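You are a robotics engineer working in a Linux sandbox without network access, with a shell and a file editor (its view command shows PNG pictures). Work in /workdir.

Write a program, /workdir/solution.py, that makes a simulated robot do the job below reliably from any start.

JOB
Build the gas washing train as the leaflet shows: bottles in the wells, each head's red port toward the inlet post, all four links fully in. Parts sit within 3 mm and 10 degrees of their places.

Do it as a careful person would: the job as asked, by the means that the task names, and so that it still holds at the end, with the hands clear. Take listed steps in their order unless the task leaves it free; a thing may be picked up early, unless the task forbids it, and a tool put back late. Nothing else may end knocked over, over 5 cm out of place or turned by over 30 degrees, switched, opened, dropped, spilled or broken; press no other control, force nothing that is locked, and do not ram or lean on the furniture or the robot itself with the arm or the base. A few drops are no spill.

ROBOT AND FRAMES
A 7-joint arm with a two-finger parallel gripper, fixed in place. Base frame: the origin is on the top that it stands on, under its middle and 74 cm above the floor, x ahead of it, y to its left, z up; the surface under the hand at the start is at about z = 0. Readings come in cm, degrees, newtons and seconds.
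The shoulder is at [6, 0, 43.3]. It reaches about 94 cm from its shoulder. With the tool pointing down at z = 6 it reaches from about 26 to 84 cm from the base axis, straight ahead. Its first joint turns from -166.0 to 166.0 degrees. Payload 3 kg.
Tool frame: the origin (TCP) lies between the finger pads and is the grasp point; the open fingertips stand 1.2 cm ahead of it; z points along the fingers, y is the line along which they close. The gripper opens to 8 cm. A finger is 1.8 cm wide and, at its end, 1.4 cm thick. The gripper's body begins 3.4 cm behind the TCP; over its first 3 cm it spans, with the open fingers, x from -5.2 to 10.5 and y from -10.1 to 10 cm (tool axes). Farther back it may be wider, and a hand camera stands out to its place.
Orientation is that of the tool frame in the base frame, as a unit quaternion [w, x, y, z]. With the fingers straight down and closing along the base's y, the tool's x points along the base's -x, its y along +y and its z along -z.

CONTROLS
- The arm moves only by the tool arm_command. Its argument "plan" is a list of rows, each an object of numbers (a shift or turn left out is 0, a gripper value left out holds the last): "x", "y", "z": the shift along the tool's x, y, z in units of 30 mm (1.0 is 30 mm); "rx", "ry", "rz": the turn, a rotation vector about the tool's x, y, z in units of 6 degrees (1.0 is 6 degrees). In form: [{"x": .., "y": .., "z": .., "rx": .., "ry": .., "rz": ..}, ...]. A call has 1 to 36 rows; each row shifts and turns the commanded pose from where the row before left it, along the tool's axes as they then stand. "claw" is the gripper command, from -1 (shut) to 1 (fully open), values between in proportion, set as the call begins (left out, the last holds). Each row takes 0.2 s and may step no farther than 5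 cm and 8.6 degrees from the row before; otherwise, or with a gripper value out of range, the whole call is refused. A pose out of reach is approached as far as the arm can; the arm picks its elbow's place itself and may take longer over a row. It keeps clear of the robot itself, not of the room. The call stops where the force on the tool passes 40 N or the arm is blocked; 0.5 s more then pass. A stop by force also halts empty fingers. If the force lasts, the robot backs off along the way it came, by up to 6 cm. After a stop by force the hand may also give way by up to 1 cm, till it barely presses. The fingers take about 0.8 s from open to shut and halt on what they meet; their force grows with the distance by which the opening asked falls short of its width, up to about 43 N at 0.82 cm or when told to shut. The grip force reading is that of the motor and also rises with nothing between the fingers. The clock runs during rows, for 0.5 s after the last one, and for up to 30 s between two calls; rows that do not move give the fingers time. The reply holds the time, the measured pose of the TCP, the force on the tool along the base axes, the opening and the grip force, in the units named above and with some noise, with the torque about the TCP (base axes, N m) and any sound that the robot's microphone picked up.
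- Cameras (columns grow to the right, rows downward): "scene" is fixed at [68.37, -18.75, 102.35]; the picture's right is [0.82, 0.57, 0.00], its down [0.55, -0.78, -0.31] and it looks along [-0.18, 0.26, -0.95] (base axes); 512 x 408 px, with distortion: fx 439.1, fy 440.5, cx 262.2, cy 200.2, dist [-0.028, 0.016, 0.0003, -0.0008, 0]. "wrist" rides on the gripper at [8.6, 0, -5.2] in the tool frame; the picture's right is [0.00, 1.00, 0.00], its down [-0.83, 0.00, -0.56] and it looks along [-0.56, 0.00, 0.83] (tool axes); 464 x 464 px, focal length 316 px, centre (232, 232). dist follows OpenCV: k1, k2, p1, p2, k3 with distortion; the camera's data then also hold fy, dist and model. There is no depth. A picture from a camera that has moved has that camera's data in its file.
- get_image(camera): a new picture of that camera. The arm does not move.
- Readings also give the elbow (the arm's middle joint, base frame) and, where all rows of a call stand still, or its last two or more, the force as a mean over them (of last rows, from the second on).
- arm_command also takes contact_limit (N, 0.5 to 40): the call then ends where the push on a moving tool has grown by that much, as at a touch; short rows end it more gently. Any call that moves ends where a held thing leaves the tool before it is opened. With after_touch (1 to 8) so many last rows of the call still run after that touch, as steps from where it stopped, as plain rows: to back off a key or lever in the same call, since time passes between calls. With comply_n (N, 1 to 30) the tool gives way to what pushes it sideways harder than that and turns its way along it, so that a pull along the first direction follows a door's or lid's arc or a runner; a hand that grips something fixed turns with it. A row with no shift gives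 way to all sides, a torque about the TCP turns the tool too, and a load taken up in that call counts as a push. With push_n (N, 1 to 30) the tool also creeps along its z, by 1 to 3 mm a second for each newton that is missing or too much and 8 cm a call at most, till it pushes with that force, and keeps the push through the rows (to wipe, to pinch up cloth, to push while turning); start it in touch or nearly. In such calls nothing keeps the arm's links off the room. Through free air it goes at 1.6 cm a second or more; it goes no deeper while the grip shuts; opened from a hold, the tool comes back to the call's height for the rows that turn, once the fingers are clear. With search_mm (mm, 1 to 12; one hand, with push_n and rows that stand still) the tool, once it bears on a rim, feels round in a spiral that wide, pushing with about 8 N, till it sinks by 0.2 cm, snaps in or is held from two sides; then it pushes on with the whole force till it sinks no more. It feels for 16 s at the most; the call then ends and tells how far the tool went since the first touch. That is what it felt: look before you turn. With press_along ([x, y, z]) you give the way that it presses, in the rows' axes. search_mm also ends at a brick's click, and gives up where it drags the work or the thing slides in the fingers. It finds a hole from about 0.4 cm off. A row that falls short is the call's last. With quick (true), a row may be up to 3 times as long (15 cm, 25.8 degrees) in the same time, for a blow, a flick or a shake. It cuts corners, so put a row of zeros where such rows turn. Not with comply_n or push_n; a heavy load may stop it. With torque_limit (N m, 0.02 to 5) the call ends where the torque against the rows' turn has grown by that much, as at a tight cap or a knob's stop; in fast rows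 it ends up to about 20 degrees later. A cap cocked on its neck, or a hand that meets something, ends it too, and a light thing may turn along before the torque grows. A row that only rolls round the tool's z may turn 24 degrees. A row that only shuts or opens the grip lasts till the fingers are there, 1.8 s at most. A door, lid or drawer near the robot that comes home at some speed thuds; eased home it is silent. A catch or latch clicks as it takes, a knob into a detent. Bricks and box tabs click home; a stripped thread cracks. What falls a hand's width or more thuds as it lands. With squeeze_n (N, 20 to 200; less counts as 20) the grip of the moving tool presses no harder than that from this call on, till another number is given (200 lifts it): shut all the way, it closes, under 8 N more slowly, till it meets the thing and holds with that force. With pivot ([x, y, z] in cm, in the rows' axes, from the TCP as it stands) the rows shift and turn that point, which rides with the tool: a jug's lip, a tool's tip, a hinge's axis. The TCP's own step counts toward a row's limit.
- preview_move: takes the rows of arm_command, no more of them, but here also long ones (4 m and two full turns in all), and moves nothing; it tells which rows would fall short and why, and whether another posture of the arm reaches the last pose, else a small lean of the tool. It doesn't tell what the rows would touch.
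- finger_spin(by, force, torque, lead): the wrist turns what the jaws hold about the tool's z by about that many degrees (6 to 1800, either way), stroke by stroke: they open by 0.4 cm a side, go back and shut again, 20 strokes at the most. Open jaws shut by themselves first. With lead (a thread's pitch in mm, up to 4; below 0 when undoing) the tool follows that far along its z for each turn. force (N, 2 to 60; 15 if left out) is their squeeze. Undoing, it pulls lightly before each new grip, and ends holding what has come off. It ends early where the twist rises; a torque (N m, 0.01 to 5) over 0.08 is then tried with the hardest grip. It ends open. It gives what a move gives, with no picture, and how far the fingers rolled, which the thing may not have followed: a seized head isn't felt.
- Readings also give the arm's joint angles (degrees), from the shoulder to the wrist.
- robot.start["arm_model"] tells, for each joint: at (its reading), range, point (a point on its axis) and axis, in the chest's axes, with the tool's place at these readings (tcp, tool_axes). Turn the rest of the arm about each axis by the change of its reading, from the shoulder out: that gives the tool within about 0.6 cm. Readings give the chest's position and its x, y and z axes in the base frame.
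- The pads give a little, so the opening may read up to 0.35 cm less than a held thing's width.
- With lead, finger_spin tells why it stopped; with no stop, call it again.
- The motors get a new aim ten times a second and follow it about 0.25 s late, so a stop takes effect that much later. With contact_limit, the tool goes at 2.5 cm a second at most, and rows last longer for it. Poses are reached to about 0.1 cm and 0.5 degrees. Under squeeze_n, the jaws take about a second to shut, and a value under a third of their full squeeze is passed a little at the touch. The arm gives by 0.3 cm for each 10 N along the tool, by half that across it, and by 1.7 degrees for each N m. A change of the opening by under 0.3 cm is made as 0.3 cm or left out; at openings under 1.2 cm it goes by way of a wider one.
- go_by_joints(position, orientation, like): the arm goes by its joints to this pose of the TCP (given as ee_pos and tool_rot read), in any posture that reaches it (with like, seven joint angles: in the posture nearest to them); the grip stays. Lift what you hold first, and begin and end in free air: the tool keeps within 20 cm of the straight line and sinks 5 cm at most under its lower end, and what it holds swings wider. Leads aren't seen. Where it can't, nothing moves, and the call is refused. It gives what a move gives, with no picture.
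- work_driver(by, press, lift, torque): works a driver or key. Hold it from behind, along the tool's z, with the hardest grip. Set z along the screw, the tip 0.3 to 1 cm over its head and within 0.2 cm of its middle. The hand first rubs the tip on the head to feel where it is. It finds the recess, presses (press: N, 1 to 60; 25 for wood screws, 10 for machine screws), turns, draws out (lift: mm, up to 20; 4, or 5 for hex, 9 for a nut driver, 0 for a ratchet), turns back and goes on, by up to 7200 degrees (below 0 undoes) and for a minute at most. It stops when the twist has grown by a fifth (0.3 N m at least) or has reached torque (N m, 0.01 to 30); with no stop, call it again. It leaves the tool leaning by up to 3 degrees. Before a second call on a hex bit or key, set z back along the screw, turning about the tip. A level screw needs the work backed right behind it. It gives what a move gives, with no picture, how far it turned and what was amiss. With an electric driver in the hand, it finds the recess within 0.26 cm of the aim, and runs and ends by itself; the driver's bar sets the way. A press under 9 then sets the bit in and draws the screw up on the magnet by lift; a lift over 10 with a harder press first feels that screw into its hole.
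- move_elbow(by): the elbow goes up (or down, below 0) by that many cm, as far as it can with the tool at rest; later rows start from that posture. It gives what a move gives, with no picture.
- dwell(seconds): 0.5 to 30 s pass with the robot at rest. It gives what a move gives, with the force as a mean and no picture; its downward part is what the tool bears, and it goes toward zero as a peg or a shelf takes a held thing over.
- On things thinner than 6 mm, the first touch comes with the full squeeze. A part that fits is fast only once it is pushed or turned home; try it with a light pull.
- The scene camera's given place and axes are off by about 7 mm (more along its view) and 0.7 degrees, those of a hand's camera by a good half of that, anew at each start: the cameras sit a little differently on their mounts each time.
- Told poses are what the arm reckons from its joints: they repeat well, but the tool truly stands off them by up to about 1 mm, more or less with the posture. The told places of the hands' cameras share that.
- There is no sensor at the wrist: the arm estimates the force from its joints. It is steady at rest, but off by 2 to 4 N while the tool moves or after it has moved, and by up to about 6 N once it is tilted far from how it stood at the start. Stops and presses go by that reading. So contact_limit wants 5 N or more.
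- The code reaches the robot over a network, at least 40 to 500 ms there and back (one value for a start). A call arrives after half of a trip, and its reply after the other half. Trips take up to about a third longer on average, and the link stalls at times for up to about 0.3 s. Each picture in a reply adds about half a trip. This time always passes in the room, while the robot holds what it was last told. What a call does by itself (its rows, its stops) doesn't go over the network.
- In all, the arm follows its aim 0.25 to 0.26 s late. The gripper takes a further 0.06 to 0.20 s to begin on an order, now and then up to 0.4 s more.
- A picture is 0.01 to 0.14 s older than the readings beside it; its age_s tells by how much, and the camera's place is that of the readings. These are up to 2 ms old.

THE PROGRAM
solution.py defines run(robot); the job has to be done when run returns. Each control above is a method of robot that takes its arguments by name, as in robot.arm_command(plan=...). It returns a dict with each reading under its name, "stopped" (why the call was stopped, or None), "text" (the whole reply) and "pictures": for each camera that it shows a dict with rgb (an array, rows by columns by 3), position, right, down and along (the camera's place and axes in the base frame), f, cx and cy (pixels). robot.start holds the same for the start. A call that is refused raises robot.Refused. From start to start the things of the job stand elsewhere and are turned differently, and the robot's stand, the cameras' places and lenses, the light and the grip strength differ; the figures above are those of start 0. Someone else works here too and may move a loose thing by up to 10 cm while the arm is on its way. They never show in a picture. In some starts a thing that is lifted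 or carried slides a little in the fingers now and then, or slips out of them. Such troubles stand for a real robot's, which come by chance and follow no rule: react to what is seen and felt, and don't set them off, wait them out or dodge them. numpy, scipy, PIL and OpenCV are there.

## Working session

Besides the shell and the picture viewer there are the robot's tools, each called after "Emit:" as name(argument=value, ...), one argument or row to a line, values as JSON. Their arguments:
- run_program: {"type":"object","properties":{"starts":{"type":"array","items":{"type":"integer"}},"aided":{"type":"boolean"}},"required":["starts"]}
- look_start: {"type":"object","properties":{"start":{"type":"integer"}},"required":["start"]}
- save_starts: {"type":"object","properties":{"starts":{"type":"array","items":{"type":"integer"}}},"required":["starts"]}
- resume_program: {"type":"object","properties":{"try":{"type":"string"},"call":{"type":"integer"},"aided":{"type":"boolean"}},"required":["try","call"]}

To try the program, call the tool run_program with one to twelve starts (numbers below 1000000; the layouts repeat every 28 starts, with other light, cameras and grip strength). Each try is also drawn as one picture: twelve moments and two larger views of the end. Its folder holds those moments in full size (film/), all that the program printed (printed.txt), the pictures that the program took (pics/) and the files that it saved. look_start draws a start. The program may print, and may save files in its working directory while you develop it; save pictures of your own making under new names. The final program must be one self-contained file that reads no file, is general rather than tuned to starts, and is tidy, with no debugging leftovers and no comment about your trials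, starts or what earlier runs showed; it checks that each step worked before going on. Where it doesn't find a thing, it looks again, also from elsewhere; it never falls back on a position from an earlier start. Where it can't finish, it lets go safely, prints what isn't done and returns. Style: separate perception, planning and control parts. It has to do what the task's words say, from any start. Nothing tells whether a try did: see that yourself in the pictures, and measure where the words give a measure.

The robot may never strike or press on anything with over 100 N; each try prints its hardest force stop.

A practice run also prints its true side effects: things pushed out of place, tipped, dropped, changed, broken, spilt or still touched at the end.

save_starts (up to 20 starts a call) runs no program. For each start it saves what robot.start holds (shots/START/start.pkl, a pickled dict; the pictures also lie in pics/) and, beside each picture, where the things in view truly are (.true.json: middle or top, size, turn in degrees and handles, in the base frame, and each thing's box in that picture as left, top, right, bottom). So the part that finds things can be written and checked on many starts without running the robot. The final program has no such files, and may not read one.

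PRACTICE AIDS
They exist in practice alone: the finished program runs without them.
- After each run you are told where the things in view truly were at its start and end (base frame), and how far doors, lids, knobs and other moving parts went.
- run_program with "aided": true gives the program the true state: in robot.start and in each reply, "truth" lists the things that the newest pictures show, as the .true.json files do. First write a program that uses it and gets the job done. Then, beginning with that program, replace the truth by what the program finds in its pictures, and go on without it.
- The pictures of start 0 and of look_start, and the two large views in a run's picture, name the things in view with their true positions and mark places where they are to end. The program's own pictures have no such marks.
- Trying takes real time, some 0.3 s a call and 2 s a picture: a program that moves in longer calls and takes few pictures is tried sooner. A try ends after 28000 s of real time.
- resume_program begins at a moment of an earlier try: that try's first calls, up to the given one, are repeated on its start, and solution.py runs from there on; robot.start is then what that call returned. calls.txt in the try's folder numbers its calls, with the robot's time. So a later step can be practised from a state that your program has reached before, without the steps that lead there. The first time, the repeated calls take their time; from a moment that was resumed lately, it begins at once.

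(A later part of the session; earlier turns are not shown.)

Emit:
run_program(
  starts=[360,361,362,363,365,366,369,375,377,381,382,387],
)

```text
start 360: the program ran to its end; ended at 648 s after 387 calls; force stops 0; side effects: none; picture: runs/035_start360/film.png
truly, at the start (base frame, cm): gas washing bottle middle [35.2, 5.3, 5.3], turned 108.0 degrees; bottle head middle [78.0, 1.4, 6.9], turned 25.0 degrees; tube link middle [59.7, 21.3, 3.3], turned -114.0 degrees; gas washing bottle middle [48.8, 29.6, 1.6], turned -173.0 degrees; bottle head middle [78.0, 7.6, 6.9], turned -40.0 degrees; tube link middle [50.9, 5.0, 3.3], turned 128.0 degrees; gas washing bottle middle [38.0, 21.5, 5.3], turned 159.0 degrees; bottle head middle [78.0, 13.8, 6.9], turned 15.0 degrees; tube link middle [58.2, 1.2, 3.3], turned 0.0 degrees; gas washing bottle middle [27.8, 5.2, 5.3], turned 0.0 degrees; bottle head middle [78.0, 20.0, 6.9], turned -20.0 degrees; tube link middle [67.2, 27.0, 0.9], turned -165.0 degrees; bottle block middle [54.0, 13.7, 6.9], turned 0.0 degrees; gas train kit board middle [54.5, 10.7, 4.7], turned 0.0 degrees
truly, at the end (base frame, cm): gas washing bottle middle [65.7, 13.7, 6.5], turned 138.0 degrees; bottle head middle [48.9, 13.6, 8.3], turned 1.0 degrees; tube link middle [62.8, 13.7, 13.9], turned 180.0 degrees; gas washing bottle middle [60.1, 13.7, 6.5], turned -103.0 degrees; bottle head middle [60.1, 13.7, 8.3], turned 1.0 degrees; tube link middle [57.3, 13.7, 13.9], turned -180.0 degrees; gas washing bottle middle [54.6, 13.7, 6.5], turned 159.0 degrees; bottle head middle [65.7, 13.7, 8.3], turned 2.0 degrees; tube link middle [51.8, 13.7, 13.9], turned 1.0 degrees; gas washing bottle middle [48.9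, 13.6, 6.5], turned -135.0 degrees; bottle head middle [54.5, 13.7, 8.3], turned 0.0 degrees; tube link middle [46.1, 13.6, 13.9], turned -1.0 degrees; bottle block middle [54.0, 13.7, 6.9], turned 0.0 degrees; gas train kit board middle [54.5, 10.7, 4.7], turned 0.0 degrees; gas train leaflet middle [50.6, 43.5, 13.3], turned -8.0 degrees
The gas washing train is built.

start 361: the program ran to its end; ended at 821 s after 380 calls; force stops 0; side effects: none; picture: runs/035_start361/film.png
truly, at the start (base frame, cm): gas washing bottle middle [17.1, 36.2, 5.3], turned -101.0 degrees; bottle head middle [64.8, 52.6, 6.9], turned 70.0 degrees; tube link middle [23.9, 40.3, 3.3], turned -169.0 degrees; gas washing bottle middle [35.8, 19.5, 5.3], turned -86.0 degrees; bottle head middle [60.4, 57.0, 6.9], turned 5.0 degrees; tube link middle [49.3, 46.6, 3.3], turned 37.0 degrees; gas washing bottle middle [33.0, 28.3, 5.3], turned 160.0 degrees; bottle head middle [56.0, 61.4, 6.9], turned 60.0 degrees; tube link middle [45.3, 40.2, 3.3], turned 2.0 degrees; gas washing bottle middle [26.6, 19.8, 5.3], turned 45.0 degrees; bottle head middle [51.6, 65.8, 6.9], turned 25.0 degrees; tube link middle [48.0, 60.6, 3.3], turned -47.0 degrees; gas train leaflet middle [13.6, 59.7, 13.3], turned 44.0 degrees; bottle block middle [39.1, 44.3, 6.9], turned 45.0 degrees; gas train kit board middle [41.6, 42.6, 4.7], turned 45.0 degrees
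truly, at the end (base frame, cm): gas washing bottle middle [39.5, 44.7, 6.5], turned -71.0 degrees; bottle head middle [35.5, 40.7, 8.3], turned 45.0 degrees; tube link middle [41.5, 46.7, 13.9], turned 45.0 degrees; gas washing bottle middle [47.4, 52.6, 6.5], turned -71.0 degrees; bottle head middle [43.5, 48.7, 8.3], turned 45.0 degrees; tube link middle [37.6, 42.8, 13.9], turned 45.0 degrees; gas washing bottle middle [35.5, 40.7, 6.5], turned -140.0 degrees; bottle head middle [47.5, 52.7, 8.3], turned 45.0 degrees; tube link middle [45.5, 50.7, 13.9], turned 45.0 degrees; gas washing bottle middle [43.4, 48.6, 6.5], turned -15.0 degrees; bottle head middle [39.5, 44.7, 8.3], turned 46.0 degrees; tube link middle [33.6, 38.8, 13.9], turned 45.0 degrees; bottle block middle [39.1, 44.3, 6.9], turned 45.0 degrees; gas train kit board middle [41.6, 42.6, 4.7], turned 45.0 degrees; gas train leaflet middle [13.6, 59.7, 13.3], turned 44.0 degrees
The gas washing train is built.

start 362: the program ran to its end; ended at 947 s after 472 calls; force stops 0; side effects: none; picture: runs/035_start362/film.png
truly, at the start (base frame, cm): gas washing bottle middle [41.2, 10.4, 5.3], turned -103.0 degrees; bottle head middle [83.0, 1.4, 6.9], turned 25.0 degrees; tube link middle [70.6, 23.6, 3.3], turned -38.0 degrees; gas washing bottle middle [39.0, -0.3, 5.3], turned -27.0 degrees; bottle head middle [83.0, 7.6, 6.9], turned -40.0 degrees; tube link middle [61.4, 4.9, 3.3], turned 11.0 degrees; gas washing bottle middle [39.0, 22.8, 5.3], turned -123.0 degrees; bottle head middle [83.0, 13.8, 6.9], turned 15.0 degrees; tube link middle [63.2, 1.2, 3.3], turned 0.0 degrees; gas washing bottle middle [32.8, 5.2, 5.3], turned 0.0 degrees; bottle head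 middle [83.0, 20.0, 6.9], turned -20.0 degrees; tube link middle [58.3, 23.3, 1.7], turned -64.0 degrees; bottle block middle [59.0, 13.7, 6.9], turned 0.0 degrees; gas train kit board middle [59.5, 10.7, 4.7], turned 0.0 degrees
truly, at the end (base frame, cm): gas washing bottle middle [59.6, 13.7, 6.5], turned -104.0 degrees; bottle head middle [53.9, 13.6, 8.3], turned 1.0 degrees; tube link middle [62.4, 13.7, 13.9], turned -1.0 degrees; gas washing bottle middle [70.7, 13.7, 6.5], turned 3.0 degrees; bottle head middle [65.1, 13.7, 8.3], turned 1.0 degrees; tube link middle [68.0, 13.7, 13.9], turned 0.0 degrees; gas washing bottle middle [53.9, 13.6, 6.5], turned 178.0 degrees; bottle head middle [70.8, 13.7, 8.3], turned -1.0 degrees; tube link middle [51.2, 13.6, 13.9], turned 0.0 degrees; gas washing bottle middle [65.1, 13.7, 6.5], turned -105.0 degrees; bottle head middle [59.5, 13.7, 8.3], turned 1.0 degrees; tube link middle [56.7, 13.6, 13.9], turned -179.0 degrees; bottle block middle [59.0, 13.7, 6.9], turned 0.0 degrees; gas train kit board middle [59.5, 10.7, 4.7], turned 0.0 degrees; gas train leaflet middle [53.7, 42.6, 13.3], turned 7.0 degrees
the link is not in the fingers; looking again
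something unknown is in the way; looking again
The gas washing train is built.

start 363: the program ran to its end; ended at 727 s after 362 calls; force stops 0; side effects: none; picture: runs/035_start363/film.png
truly, at the start (base frame, cm): gas washing bottle middle [60.5, -39.7, 5.3], turned -22.0 degrees; bottle head middle [52.6, -64.8, 6.9], turned -20.0 degrees; tube link middle [28.3, -34.7, 3.3], turned -83.0 degrees; gas washing bottle middle [11.9, -29.3, 5.3], turned -41.0 degrees; bottle head middle [57.0, -60.4, 6.9], turned -85.0 degrees; tube link middle [38.1, -45.5, 3.3], turned -74.0 degrees; gas washing bottle middle [18.8, -37.2, 5.3], turned 68.0 degrees; bottle head middle [61.4, -56.0, 6.9], turned -30.0 degrees; tube link middle [45.0, -50.3, 3.3], turned -95.0 degrees; gas washing bottle middle [19.8, -26.6, 5.3], turned -45.0 degrees; bottle head middle [65.8, -51.6, 6.9], turned -65.0 degrees; tube link middle [44.8, -29.1, 3.3], turned -68.0 degrees; bottle block middle [44.3, -39.1, 6.9], turned -45.0 degrees; gas train kit board middle [42.6, -41.6, 4.7], turned -45.0 degrees
truly, at the end (base frame, cm): gas washing bottle middle [48.7, -43.5, 6.5], turned -37.0 degrees; bottle head middle [40.8, -35.5, 8.3], turned -44.0 degrees; tube link middle [42.8, -37.6, 13.9], turned -47.0 degrees; gas washing bottle middle [52.6, -47.4, 6.5], turned -11.0 degrees; bottle head middle [48.7, -43.5, 8.3], turned -44.0 degrees; tube link middle [50.7, -45.5, 13.9], turned -47.0 degrees; gas washing bottle middle [40.8, -35.5, 6.5], turned -52.0 degrees; bottle head middle [52.6, -47.5, 8.3], turned -44.0 degrees; tube link middle [46.7, -41.5, 13.9], turned -45.0 degrees; gas washing bottle middle [44.7, -39.5, 6.5], turned -30.0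 degrees; bottle head middle [44.7, -39.5, 8.3], turned -45.0 degrees; tube link middle [38.8, -33.5, 13.9], turned 135.0 degrees; bottle block middle [44.3, -39.1, 6.9], turned -45.0 degrees; gas train kit board middle [42.6, -41.6, 4.7], turned -45.0 degrees; gas train leaflet middle [61.4, -17.3, 13.3], turned -37.0 degrees
The gas washing train is built.

start 365: the program ran to its end; ended at 1371 s after 663 calls; force stops 0; side effects: none; picture: runs/035_start365/film.png
truly, at the start (base frame, cm): gas washing bottle middle [50.0, -1.9, 5.3], turned 98.0 degrees; bottle head middle [78.0, 1.4, 6.9], turned 25.0 degrees; tube link middle [32.6, 20.9, 3.3], turned 13.0 degrees; gas washing bottle middle [18.1, 20.0, 1.6], turned -89.0 degrees; bottle head middle [78.0, 7.6, 6.9], turned -40.0 degrees; tube link middle [54.6, 5.1, 3.3], turned -148.0 degrees; gas washing bottle middle [53.7, 29.3, 2.3], turned -3.0 degrees; bottle head middle [78.0, 13.8, 6.9], turned 15.0 degrees; tube link middle [46.1, 5.9, 3.3], turned 126.0 degrees; gas washing bottle middle [27.8, 5.2, 5.3], turned 0.0 degrees; bottle head middle [78.0, 20.0, 6.9], turned -20.0 degrees; tube link middle [87.3, 14.5, 0.9], turned -11.0 degrees; gas train leaflet middle [53.8, 42.9, 13.3], turned -3.0 degrees; bottle block middle [54.0, 13.7, 6.9], turned 0.0 degrees
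truly, at the end (base frame, cm): gas washing bottle middle [48.9, 13.7, 6.5], turned 113.0 degrees; bottle head middle [48.9, 13.8, 8.3], turned 1.0 degrees; tube link middle [57.4, 13.7, 13.9], turned 0.0 degrees; gas washing bottle middle [60.2, 13.7, 6.5], turned -135.0 degrees; bottle head middle [60.1, 13.6, 8.3], turned 0.0 degrees; tube link middle [62.9, 13.7, 13.9], turned -179.0 degrees; gas washing bottle middle [65.7, 13.7, 6.5], turned -108.0 degrees; bottle head middle [65.7, 13.8, 8.3], turned 2.0 degrees; tube link middle [51.8, 13.7, 13.9], turned -1.0 degrees; gas washing bottle middle [54.5, 13.7, 6.5], turned -90.0 degrees; bottle head middle [54.6, 13.7, 8.3], turned 0.0 degrees; tube link middle [46.2, 13.7, 13.9], turned 2.0 degrees; bottle block middle [54.0, 13.7, 6.9], turned 0.0 degrees; gas train kit board middle [54.5, 10.7, 4.7], turned 0.0 degrees; gas train leaflet middle [53.8, 42.9, 13.3], turned -3.0 degrees
the link is not in the fingers; looking again
the bottle is not in the fingers; looking again
The gas washing train is built.

start 366: the program ran to its end; ended at 693 s after 428 calls; force stops 0; side effects: none; picture: runs/035_start366/film.png
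truly, at the start (base frame, cm): gas washing bottle middle [35.1, -3.6, 5.3], turned -139.0 degrees; bottle head middle [78.0, -3.6, 6.9], turned 25.0 degrees; tube link middle [50.1, -6.5, 3.3], turned -180.0 degrees; gas washing bottle middle [26.2, -8.2, 5.3], turned 99.0 degrees; bottle head middle [78.0, 2.6, 6.9], turned -40.0 degrees; tube link middle [61.3, 1.4, 3.3], turned -172.0 degrees; gas washing bottle middle [28.2, 17.8, 5.3], turned -156.0 degrees; bottle head middle [78.0, 8.8, 6.9], turned 15.0 degrees; tube link middle [52.1, 0.5, 3.3], turned -146.0 degrees; gas washing bottle middle [27.8, 0.2, 5.3], turned 0.0 degrees; bottle head middle [78.0, 15.0, 6.9], turned -20.0 degrees; tube link middle [85.2, -4.8, 1.7], turned -9.0 degrees; gas train leaflet middle [45.5, 37.1, 13.3], turned -10.0 degrees; bottle block middle [54.0, 8.7, 6.9], turned 0.0 degrees
truly, at the end (base frame, cm): gas washing bottle middle [65.8, 8.6, 6.5], turned -109.0 degrees; bottle head middle [48.9, 8.6, 8.3], turned 2.0 degrees; tube link middle [51.7, 8.7, 13.9], turned -179.0 degrees; gas washing bottle middle [49.0, 8.6, 6.5], turned 9.0 degrees; bottle head middle [60.2, 8.6, 8.3], turned 2.0 degrees; tube link middle [57.3, 8.7, 13.9], turned 178.0 degrees; gas washing bottle middle [60.1, 8.6, 6.5], turned 39.0 degrees; bottle head middle [65.8, 8.7, 8.3], turned 0.0 degrees; tube link middle [62.9, 8.7, 13.9], turned -180.0 degrees; gas washing bottle middle [54.5, 8.7, 6.5], turned -75.0 degrees; bottle head middle [54.6, 8.7, 8.3], turned 0.0 degrees; tube link middle [46.1, 8.7, 13.9], turned 179.0 degrees; bottle block middle [54.0, 8.7, 6.9], turned 0.0 degrees; gas train kit board middle [54.5, 5.7, 4.7], turned 0.0 degrees; gas train leaflet middle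 [45.5, 37.1, 13.3], turned -10.0 degrees
the bottle is not in the fingers; looking again
The gas washing train is built.

start 369: the program ran to its end; ended at 959 s after 495 calls; force stops 0; side effects: none; picture: runs/035_start369/film.png
truly, at the start (base frame, cm): gas washing bottle middle [44.6, 21.5, 5.3], turned 147.0 degrees; bottle head middle [83.0, 1.4, 6.9], turned 25.0 degrees; tube link middle [58.0, -3.6, 3.3], turned -172.0 degrees; gas washing bottle middle [23.3, -5.9, 1.6], turned 91.0 degrees; bottle head middle [83.0, 7.6, 6.9], turned -40.0 degrees; tube link middle [58.1, 4.4, 3.3], turned -118.0 degrees; gas washing bottle middle [39.4, 9.6, 5.3], turned 64.0 degrees; bottle head middle [83.0, 13.8, 6.9], turned 15.0 degrees; tube link middle [50.3, 5.8, 3.3], turned 9.0 degrees; gas washing bottle middle [32.8, 5.2, 5.3], turned 0.0 degrees; bottle head middle [83.0, 20.0, 6.9], turned -20.0 degrees; tube link middle [63.9, 23.6, 1.7], turned 43.0 degrees; bottle block middle [59.0, 13.7, 6.9], turned 0.0 degrees; gas train kit board middle [59.5, 10.7, 4.7], turned 0.0 degrees
truly, at the end (base frame, cm): gas washing bottle middle [59.6, 13.7, 6.5], turned 132.0 degrees; bottle head middle [53.9, 13.7, 8.3], turned 0.0 degrees; tube link middle [62.4, 13.7, 13.9], turned 179.0 degrees; gas washing bottle middle [70.8, 13.7, 6.5], turned -74.0 degrees; bottle head middle [65.2, 13.7, 8.3], turned 1.0 degrees; tube link middle [67.9, 13.7, 13.9], turned 180.0 degrees; gas washing bottle middle [53.9, 13.7, 6.5], turned 49.0 degrees; bottle head middle [70.8, 13.7, 8.3], turned 0.0 degrees; tube link middle [56.7, 13.7, 13.9], turned -180.0 degrees; gas washing bottle middle [65.2, 13.7, 6.5], turned -105.0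 degrees; bottle head middle [59.6, 13.7, 8.3], turned 1.0 degrees; tube link middle [51.2, 13.7, 13.9], turned 0.0 degrees; bottle block middle [59.0, 13.7, 6.9], turned 0.0 degrees; gas train kit board middle [59.5, 10.7, 4.7], turned 0.0 degrees; gas train leaflet middle [61.4, 42.5, 13.3], turned -13.0 degrees
the link is not in the fingers; looking again
the link is not in the fingers; looking again
the link is not in the fingers; looking again
The gas washing train is built.

start 375: the program ran to its end; ended at 686 s after 432 calls; force stops 0; side effects: none; picture: runs/035_start375/film.png
truly, at the start (base frame, cm): gas washing bottle middle [21.6, 48.9, 2.4], turned 155.0 degrees; bottle head middle [64.8, 52.6, 6.9], turned 70.0 degrees; tube link middle [34.2, 20.0, 3.3], turned -30.0 degrees; gas washing bottle middle [37.0, 32.7, 5.3], turned 18.0 degrees; bottle head middle [60.4, 57.0, 6.9], turned 5.0 degrees; tube link middle [45.8, 33.3, 3.3], turned 45.0 degrees; gas washing bottle middle [28.6, 55.6, 3.0], turned 62.0 degrees; bottle head middle [56.0, 61.4, 6.9], turned 60.0 degrees; tube link middle [51.1, 46.4, 3.3], turned -36.0 degrees; gas washing bottle middle [26.6, 19.8, 5.3], turned 45.0 degrees; bottle head middle [51.6, 65.8, 6.9], turned 25.0 degrees; tube link middle [50.0, 30.2, 1.7], turned -130.0 degrees; bottle block middle [39.1, 44.3, 6.9], turned 45.0 degrees; gas train kit board middle [41.6, 42.6, 4.7], turned 45.0 degrees
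truly, at the end (base frame, cm): gas washing bottle middle [43.5, 48.7, 6.5], turned -152.0 degrees; bottle head middle [35.5, 40.8, 8.3], turned 45.0 degrees; tube link middle [37.5, 42.8, 13.9], turned 45.0 degrees; gas washing bottle middle [47.4, 52.6, 6.5], turned 44.0 degrees; bottle head middle [43.5, 48.7, 8.3], turned 45.0 degrees; tube link middle [41.5, 46.8, 13.9], turned 46.0 degrees; gas washing bottle middle [39.5, 44.7, 6.5], turned 90.0 degrees; bottle head middle [47.5, 52.7, 8.3], turned 45.0 degrees; tube link middle [45.5, 50.8, 13.9], turned 45.0 degrees; gas washing bottle middle [35.5, 40.7, 6.5], turned 15.0 degrees; bottle head middle [39.5, 44.7, 8.3], turned 45.0 degrees; tube link middle [33.5, 38.8, 13.9], turned -134.0 degrees; bottle block middle [39.1, 44.3, 6.9], turned 45.0 degrees; gas train kit board middle [41.6, 42.6, 4.7], turned 45.0 degrees; gas train leaflet middle [21.1, 65.9, 13.3], turned 39.0 degrees
the bottle is not in the fingers; looking again
The gas washing train is built.

start 377: the program ran to its end; ended at 676 s after 391 calls; force stops 0; side effects: none; picture: runs/035_start377/film.png
truly, at the start (base frame, cm): gas washing bottle middle [32.8, 16.6, 5.3], turned -163.0 degrees; bottle head middle [78.0, -3.6, 6.9], turned 25.0 degrees; tube link middle [72.0, -0.4, 3.3], turned -139.0 degrees; gas washing bottle middle [26.7, 15.8, 5.3], turned -63.0 degrees; bottle head middle [78.0, 2.6, 6.9], turned -40.0 degrees; tube link middle [63.0, 0.5, 3.3], turned 141.0 degrees; gas washing bottle middle [48.3, 16.9, 5.3], turned 72.0 degrees; bottle head middle [78.0, 8.8, 6.9], turned 15.0 degrees; tube link middle [55.0, 1.0, 3.3], turned -82.0 degrees; gas washing bottle middle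 [27.8, 0.2, 5.3], turned 0.0 degrees; bottle head middle [78.0, 15.0, 6.9], turned -20.0 degrees; tube link middle [84.4, 14.5, 1.7], turned -45.0 degrees; gas train leaflet middle [63.4, 35.7, 13.3], turned -12.0 degrees; bottle block middle [54.0, 8.7, 6.9], turned 0.0 degrees
truly, at the end (base frame, cm): gas washing bottle middle [60.1, 8.7, 6.5], turned -178.0 degrees; bottle head middle [48.9, 8.6, 8.3], turned 2.0 degrees; tube link middle [51.7, 8.6, 13.9], turned 180.0 degrees; gas washing bottle middle [54.6, 8.7, 6.5], turned 148.0 degrees; bottle head middle [60.2, 8.6, 8.3], turned 1.0 degrees; tube link middle [57.3, 8.6, 13.9], turned 180.0 degrees; gas washing bottle middle [65.7, 8.7, 6.5], turned 13.0 degrees; bottle head middle [65.7, 8.7, 8.3], turned 1.0 degrees; tube link middle [63.0, 8.6, 13.9], turned 1.0 degrees; gas washing bottle middle [48.9, 8.6, 6.5], turned -120.0 degrees; bottle head middle [54.6, 8.6, 8.3], turned 0.0 degrees; tube link middle [46.2, 8.6, 13.9], turned 0.0 degrees; bottle block middle [54.0, 8.7, 6.9], turned 0.0 degrees; gas train kit board middle [54.5, 5.7, 4.7], turned 0.0 degrees; gas train leaflet middle [63.4, 35.7, 13.3], turned -12.0 degrees
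The gas washing train is built.

start 381: the program ran to its end; ended at 976 s after 490 calls; force stops 0; side effects: none; picture: runs/035_start381/film.png
truly, at the start (base frame, cm): gas washing bottle middle [61.5, -2.8, 5.3], turned -2.0 degrees; bottle head middle [83.0, 1.4, 6.9], turned 25.0 degrees; tube link middle [43.1, -2.4, 1.7], turned -131.0 degrees; gas washing bottle middle [54.1, 24.8, 5.3], turned -132.0 degrees; bottle head middle [83.0, 7.6, 6.9], turned -40.0 degrees; tube link middle [54.0, 7.0, 3.3], turned -5.0 degrees; gas washing bottle middle [24.0, 18.6, 1.6], turned -91.0 degrees; bottle head middle [83.0, 13.8, 6.9], turned 15.0 degrees; tube link middle [61.7, 5.6, 3.3], turned -27.0 degrees; gas washing bottle middle [32.8, 5.2, 5.3], turned 0.0 degrees; bottle head middle [83.0, 20.0, 6.9], turned -20.0 degrees; tube link middle [88.6, -9.2, 0.7], turned 101.0 degrees; bottle block middle [59.0, 13.7, 6.9], turned 0.0 degrees; gas train kit board middle [59.5, 10.7, 4.7], turned 0.0 degrees
truly, at the end (base frame, cm): gas washing bottle middle [70.7, 13.7, 6.5], turned -2.0 degrees; bottle head middle [53.9, 13.7, 8.3], turned 0.0 degrees; tube link middle [56.8, 13.7, 13.9], turned 0.0 degrees; gas washing bottle middle [53.8, 13.7, 6.5], turned -162.0 degrees; bottle head middle [65.2, 13.7, 8.3], turned 0.0 degrees; tube link middle [68.1, 13.7, 13.9], turned -1.0 degrees; gas washing bottle middle [65.2, 13.7, 6.5], turned -174.0 degrees; bottle head middle [70.8, 13.7, 8.3], turned 0.0 degrees; tube link middle [62.4, 13.7, 13.9], turned 0.0 degrees; gas washing bottle middle [59.5, 13.7, 6.5], turned -105.0 degrees; bottle head middle [59.6, 13.7, 8.3], turned 1.0 degrees; tube link middle [51.2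, 13.7, 13.9], turned 0.0 degrees; bottle block middle [59.0, 13.7, 6.9], turned 0.0 degrees; gas train kit board middle [59.5, 10.7, 4.7], turned 0.0 degrees; gas train leaflet middle [58.0, 42.3, 13.3], turned -6.0 degrees
The gas washing train is built.

start 382: the program ran to its end; ended at 675 s after 375 calls; force stops 0; side effects: none; picture: runs/035_start382/film.png
truly, at the start (base frame, cm): gas washing bottle middle [64.2, 20.3, 5.3], turned 108.0 degrees; bottle head middle [78.0, 1.4, 6.9], turned 25.0 degrees; tube link middle [40.3, -0.1, 3.3], turned 171.0 degrees; gas washing bottle middle [29.0, -0.7, 5.3], turned -72.0 degrees; bottle head middle [78.0, 7.6, 6.9], turned -40.0 degrees; tube link middle [48.8, 1.1, 3.3], turned 116.0 degrees; gas washing bottle middle [32.5, 29.4, 2.1], turned -33.0 degrees; bottle head middle [78.0, 13.8, 6.9], turned 15.0 degrees; tube link middle [56.4, 6.3, 3.3], turned 167.0 degrees; gas washing bottle middle [27.8, 5.2, 5.3], turned 0.0 degrees; bottle head middle [78.0, 20.0, 6.9], turned -20.0 degrees; tube link middle [72.9, 19.5, 3.3], turned -102.0 degrees; gas train leaflet middle [49.8, 41.8, 13.3], turned -5.0 degrees; bottle block middle [54.0, 13.7, 6.9], turned 0.0 degrees; gas train kit board middle [54.5, 10.7, 4.7], turned 0.0 degrees
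truly, at the end (base frame, cm): gas washing bottle middle [54.5, 13.7, 6.5], turned 109.0 degrees; bottle head middle [48.9, 13.7, 8.3], turned 0.0 degrees; tube link middle [51.7, 13.7, 13.9], turned 180.0 degrees; gas washing bottle middle [48.9, 13.7, 6.5], turned 168.0 degrees; bottle head middle [60.2, 13.7, 8.3], turned 0.0 degrees; tube link middle [57.3, 13.7, 13.9], turned -179.0 degrees; gas washing bottle middle [60.1, 13.7, 6.5], turned -32.0 degrees; bottle head middle [65.8, 13.7, 8.3], turned 0.0 degrees; tube link middle [62.9, 13.7, 13.9], turned 180.0 degrees; gas washing bottle middle [65.8, 13.7, 6.5], turned -105.0 degrees; bottle head middle [54.6, 13.7, 8.3], turned -1.0 degrees; tube link middle [46.1, 13.7, 13.9], turned -179.0 degrees; bottle block middle [54.0, 13.7, 6.9], turned 0.0 degrees; gas train kit board middle [54.5, 10.7, 4.7], turned 0.0 degrees; gas train leaflet middle [49.8, 41.8, 13.3], turned -5.0 degrees
The gas washing train is built.

start 387: the program ran to its end; ended at 1321 s after 610 calls; force stops 0; side effects: none; picture: runs/035_start387/film.png
truly, at the start (base frame, cm): gas washing bottle middle [32.2, -5.8, 5.3], turned -26.0 degrees; bottle head middle [83.0, -3.6, 6.9], turned 25.0 degrees; tube link middle [67.4, 16.1, 3.3], turned 39.0 degrees; bottle head middle [83.0, 2.6, 6.9], turned -40.0 degrees; tube link middle [55.3, 1.9, 3.3], turned 48.0 degrees; gas washing bottle middle [49.5, 19.9, 5.3], turned 61.0 degrees; bottle head middle [83.0, 8.8, 6.9], turned 15.0 degrees; tube link middle [63.1, -3.8, 3.3], turned 0.0 degrees; gas washing bottle middle [32.8, 0.2, 5.3], turned 0.0 degrees; bottle head middle [83.0, 15.0, 6.9], turned -20.0 degrees; tube link middle [79.3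, 21.4, 1.3], turned -146.0 degrees; bottle block middle [59.0, 8.7, 6.9], turned 0.0 degrees; gas train kit board middle [59.5, 5.7, 4.7], turned 0.0 degrees; gas train leaflet middle [57.5, 37.4, 13.3], turned 10.0 degrees
truly, at the end (base frame, cm): gas washing bottle middle [53.9, 8.7, 6.5], turned -130.0 degrees; bottle head middle [53.9, 8.7, 8.3], turned 0.0 degrees; tube link middle [67.9, 8.7, 13.9], turned -179.0 degrees; gas washing bottle middle [65.2, 8.7, 6.5], turned 29.0 degrees; bottle head middle [65.2, 8.7, 8.3], turned 1.0 degrees; tube link middle [51.2, 8.7, 13.9], turned 1.0 degrees; gas washing bottle middle [70.7, 8.7, 6.5], turned 91.0 degrees; bottle head middle [70.7, 8.8, 8.3], turned 0.0 degrees; tube link middle [62.4, 8.6, 13.9], turned 1.0 degrees; gas washing bottle middle [59.5, 8.7, 6.5], turned -60.0 degrees; bottle head middle [59.6, 8.6, 8.3], turned 0.0 degrees; tube link middle [56.8, 8.7, 13.9], turned -1.0 degrees; bottle block middle [59.0, 8.7, 6.9], turned 0.0 degrees; gas train kit board middle [59.5, 5.7, 4.7], turned 0.0 degrees; gas train leaflet middle [57.5, 37.4, 13.3], turned 10.0 degrees
the bottle is not in the fingers; looking again
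the link is not in the fingers; looking again
the link is not in the fingers; looking again
the link is not in the fingers; looking again
The gas washing train is built.
```

```bash
cd /workdir; for r in runs/03[345]_start*; do cmp -s $r/solution.py solution.py || echo DIFF $r; done; echo "runs with drops: $(grep -l 'not in the fingers' runs/03[345]_start*/printed.txt | wc -l)"; cat runs/03[345]_start*/printed.txt | sort | uniq -c | sort -rn; grep -c -E "open\(|pickle|truth|dev" solution.py; tail -12 solution.py
```

```text
runs with drops: 17
     35 The gas washing train is built.
     18 the link is not in the fingers; looking again
     14 the bottle is not in the fingers; looking again
      5 no way was found to go on; looking again
      1 something unknown is in the way; looking again
      1 a link is not where it should be; looking again
      1 Not done: bottle 1, head 1, head 2, head 3, head 4, link 1, link 2, link 3, link 4
0
        return False


def run(robot):
    builder = Builder(robot)
    if builder.build():
        print("The gas washing train is built.")
    elif builder.scene.kit is None:
        print("Nothing is done: the kit was not found.")
    else:
        left = [f"{kind} {index + 1}" for kind in STAGES for index in builder.scene.open_seats(kind)]
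        print("Not done:", ", ".join(left) or "the last check")
```

View /workdir/runs/035_start387/film.png

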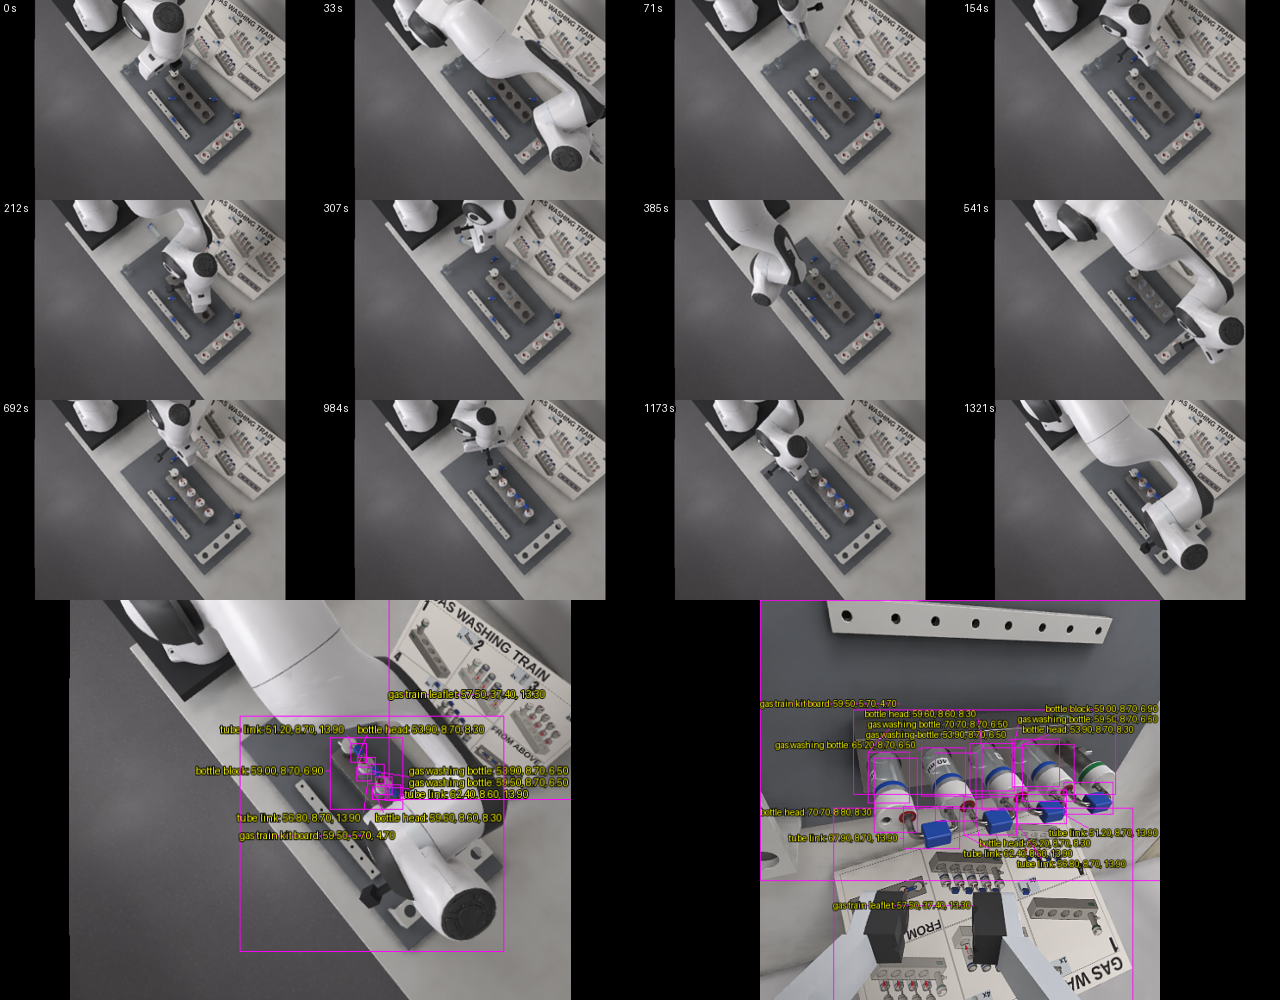

